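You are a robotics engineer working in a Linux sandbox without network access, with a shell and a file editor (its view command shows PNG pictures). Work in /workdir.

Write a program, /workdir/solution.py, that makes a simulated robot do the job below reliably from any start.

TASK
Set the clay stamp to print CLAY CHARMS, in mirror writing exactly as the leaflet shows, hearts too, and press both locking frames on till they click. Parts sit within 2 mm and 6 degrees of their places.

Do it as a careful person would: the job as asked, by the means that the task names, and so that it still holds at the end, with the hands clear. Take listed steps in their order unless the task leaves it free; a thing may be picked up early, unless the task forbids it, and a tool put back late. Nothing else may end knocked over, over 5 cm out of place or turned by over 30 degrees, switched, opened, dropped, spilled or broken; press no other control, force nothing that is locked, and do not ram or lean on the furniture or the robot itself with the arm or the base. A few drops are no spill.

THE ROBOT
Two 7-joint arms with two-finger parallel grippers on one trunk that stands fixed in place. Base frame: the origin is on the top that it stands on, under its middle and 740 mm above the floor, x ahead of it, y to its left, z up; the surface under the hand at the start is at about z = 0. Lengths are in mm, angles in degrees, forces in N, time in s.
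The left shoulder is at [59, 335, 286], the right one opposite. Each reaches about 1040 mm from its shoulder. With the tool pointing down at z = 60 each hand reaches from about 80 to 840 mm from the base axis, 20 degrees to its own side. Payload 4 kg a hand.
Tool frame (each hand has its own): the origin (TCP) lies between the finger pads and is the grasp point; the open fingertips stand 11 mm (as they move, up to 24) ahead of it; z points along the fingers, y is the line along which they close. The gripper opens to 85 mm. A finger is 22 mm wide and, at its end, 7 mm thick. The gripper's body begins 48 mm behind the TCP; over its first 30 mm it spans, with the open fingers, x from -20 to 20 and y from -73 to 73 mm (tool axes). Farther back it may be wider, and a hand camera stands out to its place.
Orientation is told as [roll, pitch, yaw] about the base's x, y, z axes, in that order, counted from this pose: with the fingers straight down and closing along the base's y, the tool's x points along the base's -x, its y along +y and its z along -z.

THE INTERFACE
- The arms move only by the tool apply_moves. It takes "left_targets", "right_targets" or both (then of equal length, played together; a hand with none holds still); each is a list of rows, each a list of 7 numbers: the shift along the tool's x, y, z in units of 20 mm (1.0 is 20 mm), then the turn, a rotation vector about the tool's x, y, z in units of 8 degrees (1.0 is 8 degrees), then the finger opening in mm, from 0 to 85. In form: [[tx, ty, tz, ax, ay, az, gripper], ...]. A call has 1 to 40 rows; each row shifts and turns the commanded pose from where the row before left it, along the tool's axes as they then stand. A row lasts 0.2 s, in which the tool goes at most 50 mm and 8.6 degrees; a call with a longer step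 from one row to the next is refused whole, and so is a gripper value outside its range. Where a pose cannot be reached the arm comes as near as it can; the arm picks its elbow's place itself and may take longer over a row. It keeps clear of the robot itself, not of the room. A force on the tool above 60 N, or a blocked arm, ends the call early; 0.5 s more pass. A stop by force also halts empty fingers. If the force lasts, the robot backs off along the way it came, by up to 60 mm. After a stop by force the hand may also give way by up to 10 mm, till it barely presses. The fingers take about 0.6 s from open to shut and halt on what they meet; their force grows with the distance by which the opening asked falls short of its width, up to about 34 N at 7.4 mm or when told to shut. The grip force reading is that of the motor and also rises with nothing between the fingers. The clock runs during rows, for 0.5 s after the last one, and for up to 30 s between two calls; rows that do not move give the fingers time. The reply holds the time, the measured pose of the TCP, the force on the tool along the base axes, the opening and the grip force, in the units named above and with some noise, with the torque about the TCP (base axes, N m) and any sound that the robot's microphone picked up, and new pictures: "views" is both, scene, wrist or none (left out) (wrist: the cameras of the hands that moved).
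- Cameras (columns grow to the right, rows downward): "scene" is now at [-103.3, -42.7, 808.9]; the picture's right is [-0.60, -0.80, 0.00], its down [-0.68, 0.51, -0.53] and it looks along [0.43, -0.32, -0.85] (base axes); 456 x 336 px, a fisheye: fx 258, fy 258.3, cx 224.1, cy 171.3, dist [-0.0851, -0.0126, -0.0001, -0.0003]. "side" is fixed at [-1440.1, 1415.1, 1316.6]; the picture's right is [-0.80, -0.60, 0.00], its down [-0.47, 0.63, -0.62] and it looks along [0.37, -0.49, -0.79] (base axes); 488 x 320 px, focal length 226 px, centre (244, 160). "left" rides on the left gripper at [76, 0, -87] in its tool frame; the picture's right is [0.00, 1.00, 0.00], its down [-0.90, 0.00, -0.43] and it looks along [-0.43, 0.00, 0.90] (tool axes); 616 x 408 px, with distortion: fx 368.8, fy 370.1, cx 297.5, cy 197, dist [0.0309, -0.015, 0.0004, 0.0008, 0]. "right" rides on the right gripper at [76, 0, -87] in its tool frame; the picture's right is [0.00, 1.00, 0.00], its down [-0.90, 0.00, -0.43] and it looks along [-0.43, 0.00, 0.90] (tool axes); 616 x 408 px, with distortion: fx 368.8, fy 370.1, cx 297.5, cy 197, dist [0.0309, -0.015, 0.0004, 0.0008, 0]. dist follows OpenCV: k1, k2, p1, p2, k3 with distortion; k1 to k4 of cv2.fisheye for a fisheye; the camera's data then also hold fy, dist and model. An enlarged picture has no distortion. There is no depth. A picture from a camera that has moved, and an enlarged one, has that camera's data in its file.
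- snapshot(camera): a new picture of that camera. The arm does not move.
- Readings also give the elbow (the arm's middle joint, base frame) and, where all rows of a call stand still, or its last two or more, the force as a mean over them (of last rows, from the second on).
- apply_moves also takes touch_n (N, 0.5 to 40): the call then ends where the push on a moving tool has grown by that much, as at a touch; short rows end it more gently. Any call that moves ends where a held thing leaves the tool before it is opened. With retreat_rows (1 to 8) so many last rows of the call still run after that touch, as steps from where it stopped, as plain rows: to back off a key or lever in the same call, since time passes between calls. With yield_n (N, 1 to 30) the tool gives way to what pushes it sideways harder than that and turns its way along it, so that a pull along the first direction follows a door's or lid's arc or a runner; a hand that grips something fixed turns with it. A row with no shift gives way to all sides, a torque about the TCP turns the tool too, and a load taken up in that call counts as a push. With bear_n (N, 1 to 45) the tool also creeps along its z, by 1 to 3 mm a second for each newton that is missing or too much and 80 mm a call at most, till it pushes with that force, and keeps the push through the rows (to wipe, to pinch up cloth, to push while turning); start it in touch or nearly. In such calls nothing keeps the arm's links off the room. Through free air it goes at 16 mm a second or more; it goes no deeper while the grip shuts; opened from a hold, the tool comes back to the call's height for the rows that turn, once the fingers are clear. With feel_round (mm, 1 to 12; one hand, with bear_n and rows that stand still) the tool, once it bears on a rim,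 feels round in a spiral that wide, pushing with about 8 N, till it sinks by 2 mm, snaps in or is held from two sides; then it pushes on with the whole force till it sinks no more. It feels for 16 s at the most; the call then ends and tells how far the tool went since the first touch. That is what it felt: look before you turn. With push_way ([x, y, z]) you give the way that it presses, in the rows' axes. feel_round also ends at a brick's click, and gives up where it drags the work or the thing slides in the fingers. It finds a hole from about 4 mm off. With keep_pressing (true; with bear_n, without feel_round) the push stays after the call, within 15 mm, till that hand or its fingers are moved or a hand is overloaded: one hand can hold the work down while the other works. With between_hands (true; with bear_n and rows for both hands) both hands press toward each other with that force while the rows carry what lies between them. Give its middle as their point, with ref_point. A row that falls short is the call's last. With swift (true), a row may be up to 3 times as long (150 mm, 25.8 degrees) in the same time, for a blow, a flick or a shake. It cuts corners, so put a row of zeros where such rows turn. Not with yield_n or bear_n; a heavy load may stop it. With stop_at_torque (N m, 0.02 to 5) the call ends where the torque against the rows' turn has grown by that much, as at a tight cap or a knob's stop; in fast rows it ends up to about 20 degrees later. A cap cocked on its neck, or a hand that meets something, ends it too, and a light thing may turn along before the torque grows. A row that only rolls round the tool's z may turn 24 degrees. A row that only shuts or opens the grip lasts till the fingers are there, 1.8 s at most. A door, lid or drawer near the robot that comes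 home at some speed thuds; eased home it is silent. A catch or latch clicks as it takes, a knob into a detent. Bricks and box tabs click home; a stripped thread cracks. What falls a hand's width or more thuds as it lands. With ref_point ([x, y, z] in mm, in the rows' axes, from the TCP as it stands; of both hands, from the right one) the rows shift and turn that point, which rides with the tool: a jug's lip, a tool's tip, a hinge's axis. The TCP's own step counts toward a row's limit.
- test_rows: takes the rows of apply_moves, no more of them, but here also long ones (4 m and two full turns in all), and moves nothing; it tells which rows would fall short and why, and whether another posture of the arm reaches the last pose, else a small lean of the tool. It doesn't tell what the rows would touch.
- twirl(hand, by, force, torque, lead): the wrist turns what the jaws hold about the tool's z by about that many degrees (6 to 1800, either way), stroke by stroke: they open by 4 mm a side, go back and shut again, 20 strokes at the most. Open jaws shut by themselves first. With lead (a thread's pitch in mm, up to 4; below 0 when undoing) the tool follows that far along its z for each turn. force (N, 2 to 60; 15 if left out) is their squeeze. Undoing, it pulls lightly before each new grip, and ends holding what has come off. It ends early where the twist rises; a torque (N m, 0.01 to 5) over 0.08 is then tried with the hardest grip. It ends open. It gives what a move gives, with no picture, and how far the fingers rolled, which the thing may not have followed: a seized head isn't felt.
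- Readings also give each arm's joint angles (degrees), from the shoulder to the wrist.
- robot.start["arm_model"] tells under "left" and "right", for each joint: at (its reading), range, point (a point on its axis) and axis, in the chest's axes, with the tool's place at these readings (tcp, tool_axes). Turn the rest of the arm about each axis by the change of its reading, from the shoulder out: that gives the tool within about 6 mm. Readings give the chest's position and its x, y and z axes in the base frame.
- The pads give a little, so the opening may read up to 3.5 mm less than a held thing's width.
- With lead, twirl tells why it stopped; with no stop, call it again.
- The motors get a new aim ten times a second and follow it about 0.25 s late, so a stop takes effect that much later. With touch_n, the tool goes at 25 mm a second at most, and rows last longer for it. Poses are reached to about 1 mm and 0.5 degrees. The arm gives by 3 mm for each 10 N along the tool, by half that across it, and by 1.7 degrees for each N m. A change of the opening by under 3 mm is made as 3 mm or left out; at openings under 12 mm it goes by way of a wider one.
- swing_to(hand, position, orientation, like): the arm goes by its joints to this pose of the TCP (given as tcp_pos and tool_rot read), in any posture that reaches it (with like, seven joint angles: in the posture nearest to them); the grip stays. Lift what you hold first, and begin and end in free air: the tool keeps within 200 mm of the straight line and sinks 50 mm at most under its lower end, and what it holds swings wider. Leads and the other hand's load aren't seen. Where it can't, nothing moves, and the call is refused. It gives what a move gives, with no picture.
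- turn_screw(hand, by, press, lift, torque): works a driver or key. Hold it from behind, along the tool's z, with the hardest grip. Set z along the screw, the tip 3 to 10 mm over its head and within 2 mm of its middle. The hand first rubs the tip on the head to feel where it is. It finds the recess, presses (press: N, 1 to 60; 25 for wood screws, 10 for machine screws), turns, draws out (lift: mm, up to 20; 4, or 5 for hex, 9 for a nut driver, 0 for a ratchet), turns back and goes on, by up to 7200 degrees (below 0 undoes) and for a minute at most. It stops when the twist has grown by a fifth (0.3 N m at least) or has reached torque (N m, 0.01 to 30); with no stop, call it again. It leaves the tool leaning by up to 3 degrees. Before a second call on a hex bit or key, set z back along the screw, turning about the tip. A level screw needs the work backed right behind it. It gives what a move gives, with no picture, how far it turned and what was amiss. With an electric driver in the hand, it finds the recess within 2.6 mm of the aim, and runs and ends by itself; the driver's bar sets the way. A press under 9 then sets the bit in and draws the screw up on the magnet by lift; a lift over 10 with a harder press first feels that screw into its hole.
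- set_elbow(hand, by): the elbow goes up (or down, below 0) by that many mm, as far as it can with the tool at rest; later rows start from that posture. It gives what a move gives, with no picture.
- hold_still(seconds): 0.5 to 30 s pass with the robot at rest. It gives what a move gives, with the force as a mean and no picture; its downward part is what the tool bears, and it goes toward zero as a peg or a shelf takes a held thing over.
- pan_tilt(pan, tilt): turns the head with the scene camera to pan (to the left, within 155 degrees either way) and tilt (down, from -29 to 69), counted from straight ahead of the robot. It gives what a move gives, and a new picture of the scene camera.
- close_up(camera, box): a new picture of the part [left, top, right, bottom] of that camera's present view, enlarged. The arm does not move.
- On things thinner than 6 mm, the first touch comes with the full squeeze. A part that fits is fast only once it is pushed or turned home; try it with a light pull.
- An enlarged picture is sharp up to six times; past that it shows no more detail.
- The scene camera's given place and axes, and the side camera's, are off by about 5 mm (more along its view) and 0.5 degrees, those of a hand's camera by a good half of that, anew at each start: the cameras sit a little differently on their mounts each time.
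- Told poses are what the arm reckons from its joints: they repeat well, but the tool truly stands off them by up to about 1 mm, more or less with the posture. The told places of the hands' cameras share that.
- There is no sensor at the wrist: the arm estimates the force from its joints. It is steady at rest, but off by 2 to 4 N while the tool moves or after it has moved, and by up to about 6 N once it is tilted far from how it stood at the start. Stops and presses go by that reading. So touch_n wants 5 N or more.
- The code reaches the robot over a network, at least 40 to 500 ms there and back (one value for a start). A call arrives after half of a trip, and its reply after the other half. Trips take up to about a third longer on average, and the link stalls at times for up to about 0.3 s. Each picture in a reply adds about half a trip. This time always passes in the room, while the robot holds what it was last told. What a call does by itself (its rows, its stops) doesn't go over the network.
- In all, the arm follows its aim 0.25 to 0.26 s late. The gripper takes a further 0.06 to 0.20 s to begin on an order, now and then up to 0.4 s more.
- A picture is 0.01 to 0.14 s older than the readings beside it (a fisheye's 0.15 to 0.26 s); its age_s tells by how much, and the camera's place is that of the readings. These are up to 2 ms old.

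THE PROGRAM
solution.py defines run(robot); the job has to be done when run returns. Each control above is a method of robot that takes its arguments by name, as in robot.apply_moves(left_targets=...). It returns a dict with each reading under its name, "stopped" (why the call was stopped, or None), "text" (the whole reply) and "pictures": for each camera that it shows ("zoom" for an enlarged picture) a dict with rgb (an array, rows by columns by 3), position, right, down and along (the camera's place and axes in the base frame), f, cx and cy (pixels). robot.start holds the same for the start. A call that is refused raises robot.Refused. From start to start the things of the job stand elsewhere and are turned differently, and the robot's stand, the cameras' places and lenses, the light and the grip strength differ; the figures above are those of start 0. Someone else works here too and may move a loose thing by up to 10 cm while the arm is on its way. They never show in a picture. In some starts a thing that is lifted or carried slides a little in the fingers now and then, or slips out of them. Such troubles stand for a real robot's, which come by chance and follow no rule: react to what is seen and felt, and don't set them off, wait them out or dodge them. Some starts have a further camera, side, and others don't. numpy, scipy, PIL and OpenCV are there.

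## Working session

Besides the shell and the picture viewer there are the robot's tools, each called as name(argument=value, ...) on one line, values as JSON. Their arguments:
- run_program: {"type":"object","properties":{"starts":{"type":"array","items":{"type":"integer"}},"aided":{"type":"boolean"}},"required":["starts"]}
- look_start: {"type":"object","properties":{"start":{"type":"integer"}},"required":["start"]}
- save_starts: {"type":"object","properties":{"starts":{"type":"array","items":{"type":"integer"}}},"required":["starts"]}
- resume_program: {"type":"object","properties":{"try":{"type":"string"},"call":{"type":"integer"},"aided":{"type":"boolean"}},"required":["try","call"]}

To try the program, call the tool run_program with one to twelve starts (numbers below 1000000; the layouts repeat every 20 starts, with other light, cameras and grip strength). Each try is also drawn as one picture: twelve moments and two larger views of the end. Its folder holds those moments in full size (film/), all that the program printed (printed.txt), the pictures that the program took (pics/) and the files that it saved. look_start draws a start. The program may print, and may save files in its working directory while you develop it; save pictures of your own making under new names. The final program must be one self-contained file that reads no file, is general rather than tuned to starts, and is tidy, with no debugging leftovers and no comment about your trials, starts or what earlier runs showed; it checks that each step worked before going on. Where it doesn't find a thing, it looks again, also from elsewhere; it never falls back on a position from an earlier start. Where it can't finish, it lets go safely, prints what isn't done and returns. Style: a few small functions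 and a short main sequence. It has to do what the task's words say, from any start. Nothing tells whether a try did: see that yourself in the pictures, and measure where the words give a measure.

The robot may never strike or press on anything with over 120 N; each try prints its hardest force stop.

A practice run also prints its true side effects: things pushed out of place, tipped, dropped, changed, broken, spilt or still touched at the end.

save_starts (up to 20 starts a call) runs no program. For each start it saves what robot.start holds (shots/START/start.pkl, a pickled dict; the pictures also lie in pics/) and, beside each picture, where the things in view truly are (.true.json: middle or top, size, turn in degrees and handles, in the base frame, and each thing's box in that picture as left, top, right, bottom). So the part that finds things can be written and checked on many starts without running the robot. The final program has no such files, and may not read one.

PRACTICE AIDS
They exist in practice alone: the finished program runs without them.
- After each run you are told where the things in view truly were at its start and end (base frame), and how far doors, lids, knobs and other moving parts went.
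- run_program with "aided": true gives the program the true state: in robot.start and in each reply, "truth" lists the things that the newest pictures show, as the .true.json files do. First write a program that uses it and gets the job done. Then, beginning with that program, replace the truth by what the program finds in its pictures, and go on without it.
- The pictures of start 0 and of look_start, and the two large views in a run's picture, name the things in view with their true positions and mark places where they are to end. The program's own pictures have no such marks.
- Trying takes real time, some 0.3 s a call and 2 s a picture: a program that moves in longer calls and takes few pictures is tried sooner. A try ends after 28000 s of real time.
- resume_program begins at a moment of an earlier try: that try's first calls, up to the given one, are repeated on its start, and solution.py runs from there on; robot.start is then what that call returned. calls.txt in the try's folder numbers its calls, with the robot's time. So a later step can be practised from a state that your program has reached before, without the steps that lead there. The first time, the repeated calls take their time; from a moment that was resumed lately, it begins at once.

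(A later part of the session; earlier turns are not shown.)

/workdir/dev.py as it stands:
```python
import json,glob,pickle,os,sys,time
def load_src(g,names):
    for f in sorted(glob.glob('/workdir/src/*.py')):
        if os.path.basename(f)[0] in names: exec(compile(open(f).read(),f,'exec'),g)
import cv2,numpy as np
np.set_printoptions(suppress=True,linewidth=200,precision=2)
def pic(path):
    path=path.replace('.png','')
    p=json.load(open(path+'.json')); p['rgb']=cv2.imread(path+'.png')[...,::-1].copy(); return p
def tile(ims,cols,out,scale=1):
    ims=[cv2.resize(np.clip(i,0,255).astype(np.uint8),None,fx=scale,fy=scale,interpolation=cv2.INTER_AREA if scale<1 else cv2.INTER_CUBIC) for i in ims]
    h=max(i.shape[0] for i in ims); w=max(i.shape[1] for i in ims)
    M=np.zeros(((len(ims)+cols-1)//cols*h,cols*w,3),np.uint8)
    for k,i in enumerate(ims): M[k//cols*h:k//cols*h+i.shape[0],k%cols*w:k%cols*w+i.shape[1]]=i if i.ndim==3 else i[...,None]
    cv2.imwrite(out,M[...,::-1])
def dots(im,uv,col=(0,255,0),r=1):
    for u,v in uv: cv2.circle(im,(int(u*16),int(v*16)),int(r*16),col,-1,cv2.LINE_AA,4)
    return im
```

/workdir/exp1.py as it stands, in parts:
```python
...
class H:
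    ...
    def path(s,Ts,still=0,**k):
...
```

run_program(starts=[7,9], aided=true)

```text
start 7: the program ran to its end; ended at 42 s after 35 calls; force stops 0; side effects: none; picture: runs/007_start7/film.png
truly, at the start (base frame, mm): steel stamp plate middle [470.0, -40.0, 22.0], turned -180.0 degrees; heart stamp middle [611.0, -45.0, 23.0], turned -32.0 degrees; letter c stamp middle [358.0, 135.0, 18.0], turned -166.0 degrees; letter l stamp middle [351.0, -44.0, 23.0], turned -165.0 degrees; letter a stamp middle [691.0, 36.0, 23.0], turned -164.0 degrees; letter y stamp middle [626.0, -171.0, 23.0], turned -57.0 degrees; heart stamp middle [141.0, -85.0, 23.0], turned -113.0 degrees; letter c stamp middle [192.0, -38.0, 23.0], turned -65.0 degrees; letter h stamp middle [790.0, 31.0, 23.0], turned 60.0 degrees; letter a stamp middle [652.0, -66.0, 23.0], turned 18.0 degrees; letter r stamp middle [261.0, 42.0, 23.0], turned 157.0 degrees; letter m stamp middle [690.0, -12.0, 23.0], turned -132.0 degrees; letter s stamp middle [241.0, -43.0, 23.0], turned -39.0 degrees; locking frame middle [470.0, -145.0, 14.0], turned -180.0 degrees; locking frame middle [470.0, 70.0, 14.0], turned -180.0 degrees; stamp ware board middle [470.0, -30.0, 5.0], turned -180.0 degrees
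truly, at the end (base frame, mm): steel stamp plate middle [470.0, -40.0, 22.0], turned -180.0 degrees; heart stamp middle [611.0, -45.0, 23.0], turned -32.0 degrees; letter c stamp middle [358.0, 135.0, 18.0], turned -166.0 degrees; letter l stamp middle [351.0, -44.0, 23.0], turned -165.0 degrees; letter a stamp middle [691.0, 36.0, 23.0], turned -164.0 degrees; letter y stamp middle [626.0, -171.0, 23.0], turned -57.0 degrees; heart stamp middle [141.0, -85.0, 23.0], turned -113.0 degrees; letter c stamp middle [192.0, -38.0, 23.0], turned -65.0 degrees; letter h stamp middle [790.0, 31.0, 23.0], turned 60.0 degrees; letter a stamp middle [652.0, -66.0, 23.0], turned 18.0 degrees; letter r stamp middle [261.0, 42.0, 23.0], turned 157.0 degrees; letter m stamp middle [690.0, -12.0, 23.0], turned -132.0 degrees; letter s stamp middle [241.0, -43.0, 23.0], turned -39.0 degrees; locking frame middle [470.0, -145.0, 14.0], turned -180.0 degrees; locking frame middle [470.0, 70.0, 14.0], turned -180.0 degrees; stamp ware board middle [470.0, -30.0, 5.0], turned -180.0 degrees
parked [629.8, -227.2, 918.1] 6.3
done 41.8 67

start 9: the program ran to its end; ended at 34 s after 31 calls; force stops 0; side effects: none; picture: runs/007_start9/film.png
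truly, at the start (base frame, mm): steel stamp plate middle [470.0, -40.0, 22.0], turned -180.0 degrees; heart stamp middle [632.0, -128.0, 23.0], turned -33.0 degrees; letter c stamp middle [144.0, -48.0, 23.0], turned 104.0 degrees; letter a stamp middle [693.0, 44.0, 23.0], turned 17.0 degrees; letter y stamp middle [730.0, -126.0, 23.0], turned 152.0 degrees; heart stamp middle [304.0, -94.0, 23.0], turned 146.0 degrees; letter c stamp middle [238.0, 81.0, 23.0], turned 48.0 degrees; letter h stamp middle [796.0, 25.0, 23.0], turned 61.0 degrees; letter a stamp middle [588.0, -4.0, 23.0], turned -4.0 degrees; letter r stamp middle [334.0, 108.0, 23.0], turned -119.0 degrees; letter m stamp middle [636.0, 73.0, 23.0], turned 116.0 degrees; letter s stamp middle [92.0, 45.0, 23.0], turned 127.0 degrees; locking frame middle [429.0, -138.0, 14.0], turned 0.0 degrees; locking frame middle [470.0, 70.0, 14.0], turned -180.0 degrees; stamp ware board middle [470.0, -30.0, 5.0], turned -180.0 degrees; letter t stamp middle [250.0, -100.0, 23.0], turned -6.0 degrees
truly, at the end (base frame, mm): steel stamp plate middle [470.0, -40.0, 22.0], turned -180.0 degrees; heart stamp middle [632.0, -128.0, 23.0], turned -33.0 degrees; letter c stamp middle [144.0, -48.0, 23.0], turned 104.0 degrees; letter a stamp middle [693.0, 44.0, 23.0], turned 17.0 degrees; heart stamp middle [304.0, -94.0, 23.0], turned 146.0 degrees; letter c stamp middle [238.0, 81.0, 23.0], turned 48.0 degrees; letter h stamp middle [796.0, 25.0, 23.0], turned 61.0 degrees; letter a stamp middle [588.0, -4.0, 23.0], turned -4.0 degrees; letter r stamp middle [334.0, 108.0, 23.0], turned -119.0 degrees; letter m stamp middle [636.0, 73.0, 23.0], turned 116.0 degrees; letter s stamp middle [92.0, 45.0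, 23.0], turned 127.0 degrees; locking frame middle [429.0, -138.0, 14.0], turned 0.0 degrees; locking frame middle [470.0, 70.0, 14.0], turned -180.0 degrees; stamp ware board middle [470.0, -30.0, 5.0], turned -180.0 degrees; letter t stamp middle [250.0, -100.0, 23.0], turned -6.0 degrees
parked [629.1, -226.8, 918.2] 5.7
done 33.5 58
```

```bash
cd /workdir && cat > data.py <<'E'
from dev import *
def runs(): return {int(d.split('start')[1]):d for d in sorted(glob.glob('/workdir/runs/*')) if os.path.exists(d+'/man.pkl')}
def load(s):
    d=runs()[s]; man,things=pickle.load(open(d+'/man.pkl','rb')); log=pickle.load(open(d+'/log.pkl','rb'))
    return d,man,things,log
def picture(d,log,n):
    p=dict(log[n][2]['pictures']['zoom']); p['rgb']=cv2.imread(f'{d}/pics/{n:03d}_zoom.png')[...,::-1].copy(); return p
E
ls runs/007_start7 runs/007_start7/pics | head -30; python - <<'E'
from data import *
d,man,things,log=load(7)
tile([picture(d,log,m[0])['rgb'] for m in man if m[1]!='stamp']+[picture(d,log,m[0])['rgb'] for m in man if m[1]=='stamp'][:2],4,'m1.png',0.75)
E
```

```text
runs/007_start7:
calls.txt
film
film.png
log.pkl
man.pkl
pics
printed.txt
solution.py

runs/007_start7/pics:
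000_left.json
000_left.png
000_right.json
000_right.png
000_scene.json
000_scene.png
006_zoom.json
006_zoom.png
007_zoom.json
007_zoom.png
008_zoom.json
008_zoom.png
010_zoom.json
010_zoom.png
011_zoom.json
011_zoom.png
012_zoom.json
012_zoom.png
013_zoom.json[ WARN:0@0.039] global loadsave.cpp:275 findDecoder imread_('/workdir/runs/007_start7/pics/004_zoom.png'): can't open/read file: check file path/integrity
Traceback (most recent call last):
  File "<stdin>", line 3, in <module>
  File "/workdir/data.py", line 7, in picture
    p=dict(log[n][2]['pictures']['zoom']); p['rgb']=cv2.imread(f'{d}/pics/{n:03d}_zoom.png')[...,::-1].copy(); return p
                                                    ~~~~~~~~~~~~~~~~~~~~~~~~~~~~~~~~~~~~~~~~^^^^^^^^^^
TypeError: 'NoneType' object is not subscriptable
```

View /workdir/m1.png

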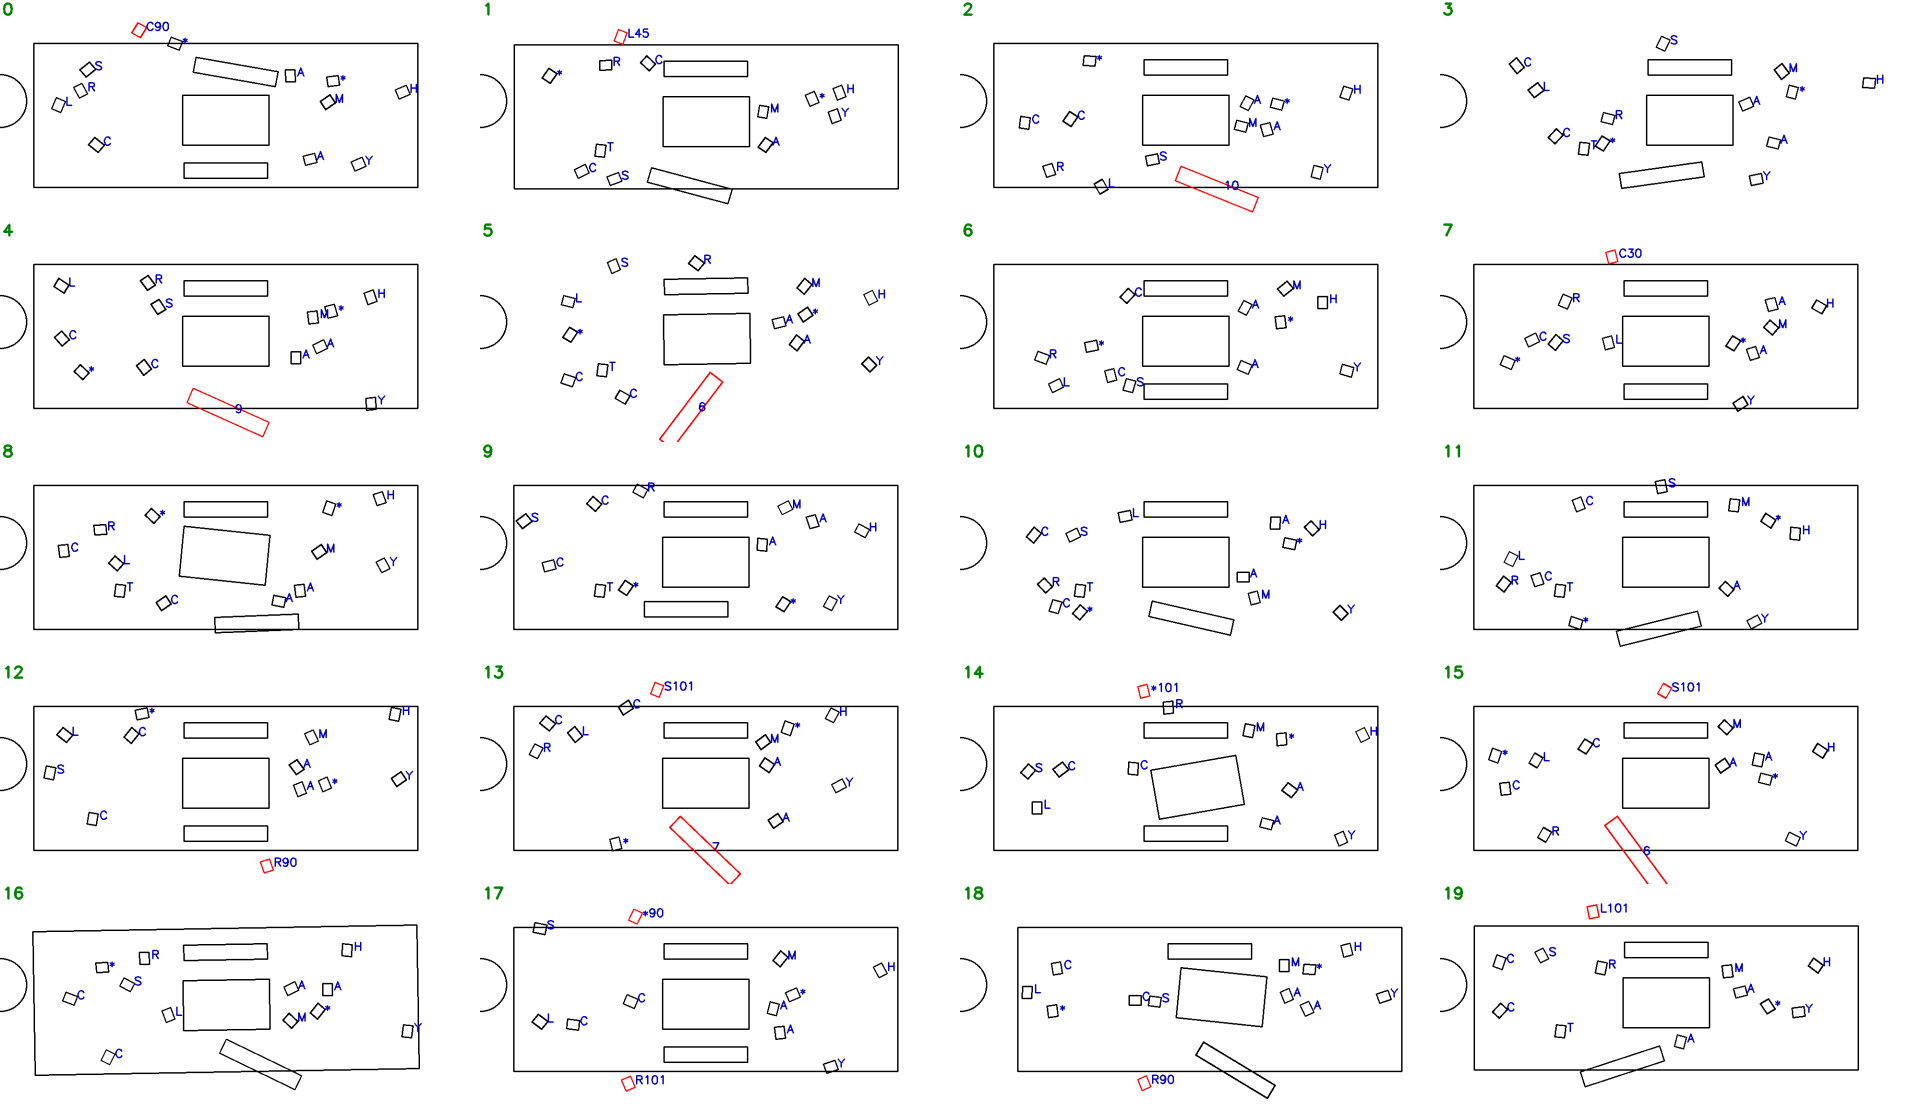

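```bash
cd /workdir && head -8 runs/007_start7/calls.txt | cut -c1-150; sed -i 's/{n:03d}_zoom/{n+2:03d}_zoom/' data.py; python - <<'E'
from data import *
d,man,things,log=load(7)
tile([picture(d,log,m[0])['rgb'] for m in man if m[1]!='stamp']+[picture(d,log,m[0])['rgb'] for m in man if m[1]=='stamp'][:2],4,'m1.png',0.75)
E
```

```text
1 1.8 s apply_moves
2 6.3 s swing_to
3 12.7 s apply_moves
4 12.7 s close_up
5 12.8 s close_up
6 12.9 s close_up
7 15.8 s apply_moves
8 15.8 s close_up[ WARN:0@0.114] global loadsave.cpp:275 findDecoder imread_('/workdir/runs/007_start7/pics/018_zoom.png'): can't open/read file: check file path/integrity
Traceback (most recent call last):
  File "<stdin>", line 3, in <module>
  File "/workdir/data.py", line 7, in picture
    p=dict(log[n][2]['pictures']['zoom']); p['rgb']=cv2.imread(f'{d}/pics/{n+2:03d}_zoom.png')[...,::-1].copy(); return p
                                                    ~~~~~~~~~~~~~~~~~~~~~~~~~~~~~~~~~~~~~~~~~~^^^^^^^^^^
TypeError: 'NoneType' object is not subscriptable
```

View /workdir/m1.png

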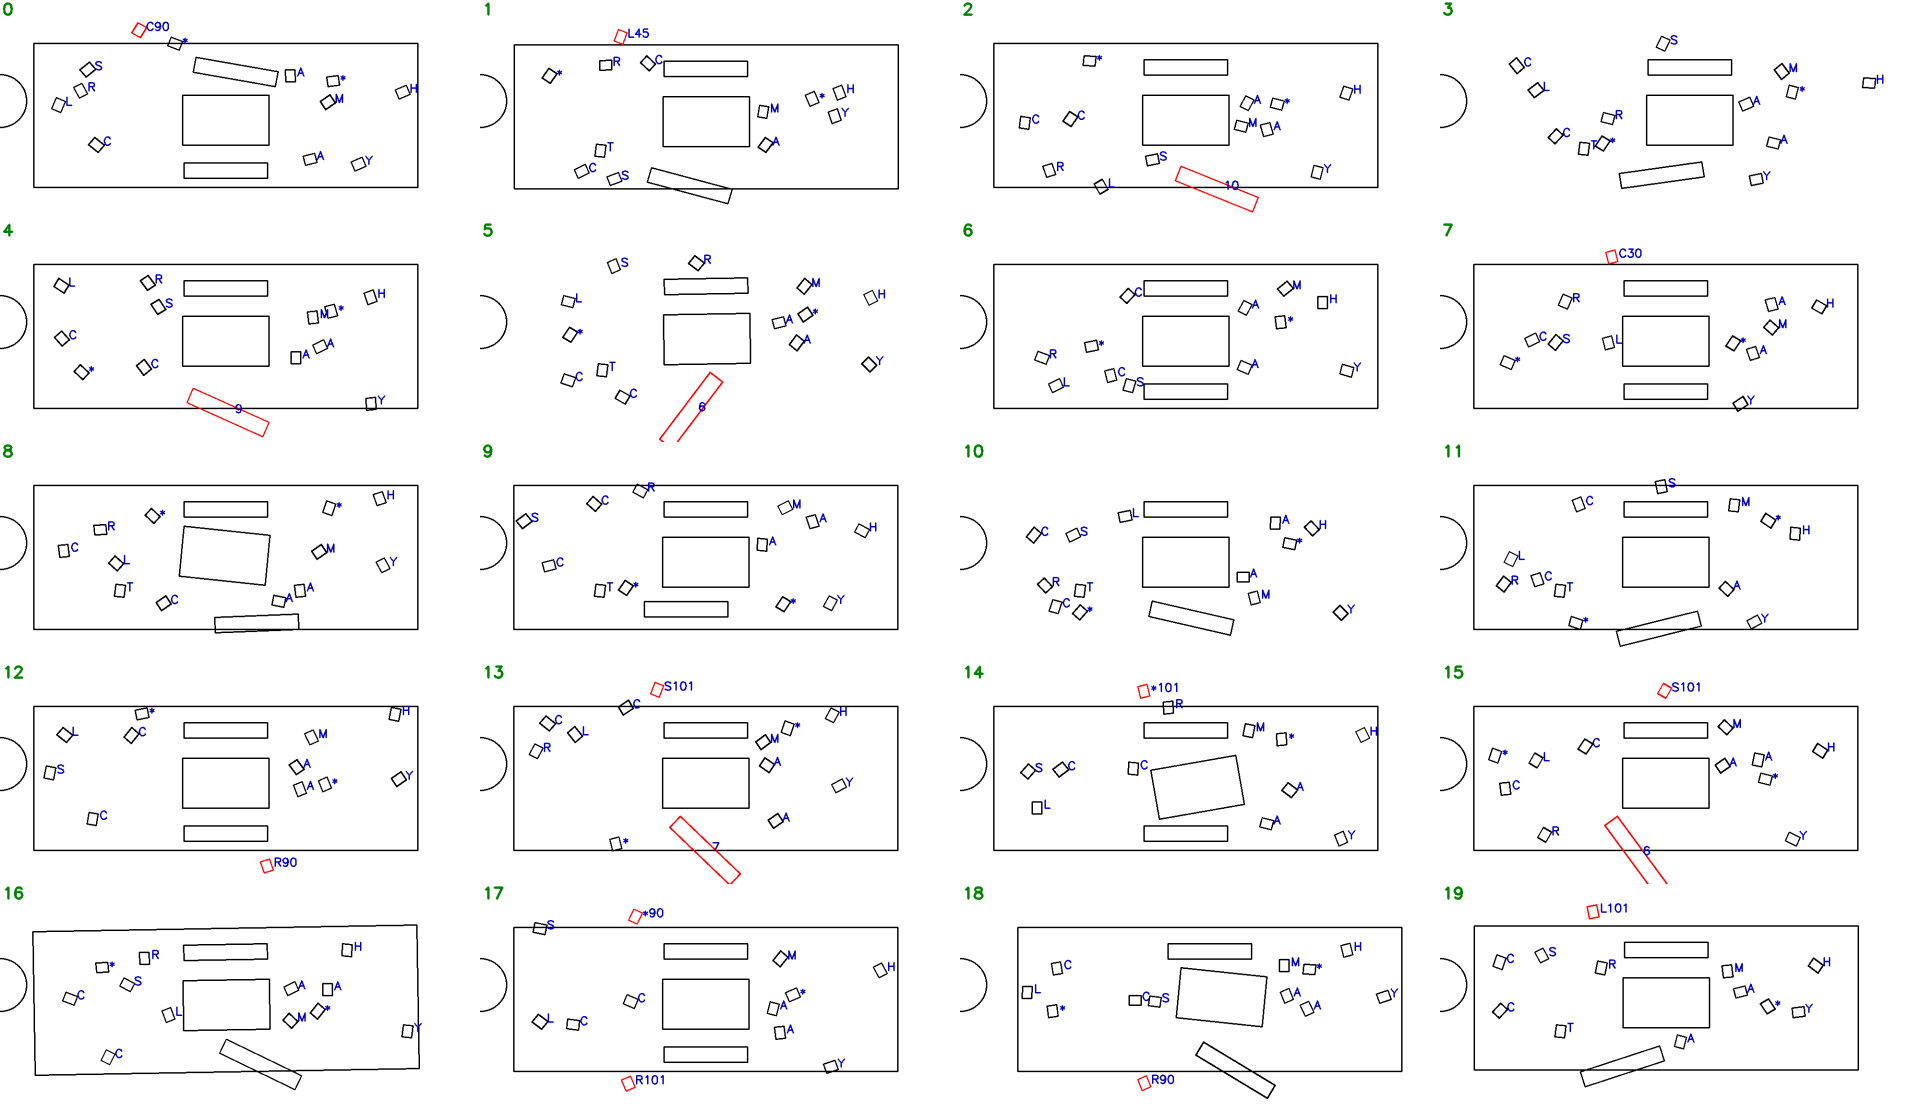

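```bash
cd /workdir && cat > data.py <<'E'
from dev import *
def runs(): return {int(d.split('start')[1]):d for d in sorted(glob.glob('/workdir/runs/*')) if os.path.exists(d+'/man.pkl')}
def load(s):
    d=runs()[s]; man,things=pickle.load(open(d+'/man.pkl','rb')); log=pickle.load(open(d+'/log.pkl','rb'))
    return d,man,things,log
def picfile(d,log,n):
    files=sorted(glob.glob(d+'/pics/*_zoom.png'),key=lambda f:int(os.path.basename(f).split('_')[0]))
    return files[sum(l[0]=='close_up' for l in log[:n])]
def picture(d,log,n):
    p=dict(log[n][2]['pictures']['zoom']); p['rgb']=cv2.imread(picfile(d,log,n))[...,::-1].copy(); return p
E
python - <<'E'
from data import *
d,man,things,log=load(7)
print(len(glob.glob(d+'/pics/*_zoom.png')),sum(l[0]=='close_up' for l in log))
tile([picture(d,log,m[0])['rgb'] for m in man if m[1]!='stamp']+[picture(d,log,m[0])['rgb'] for m in man if m[1]=='stamp'][:2],4,'m3.png',0.7)
E
```

```text
24 24
```

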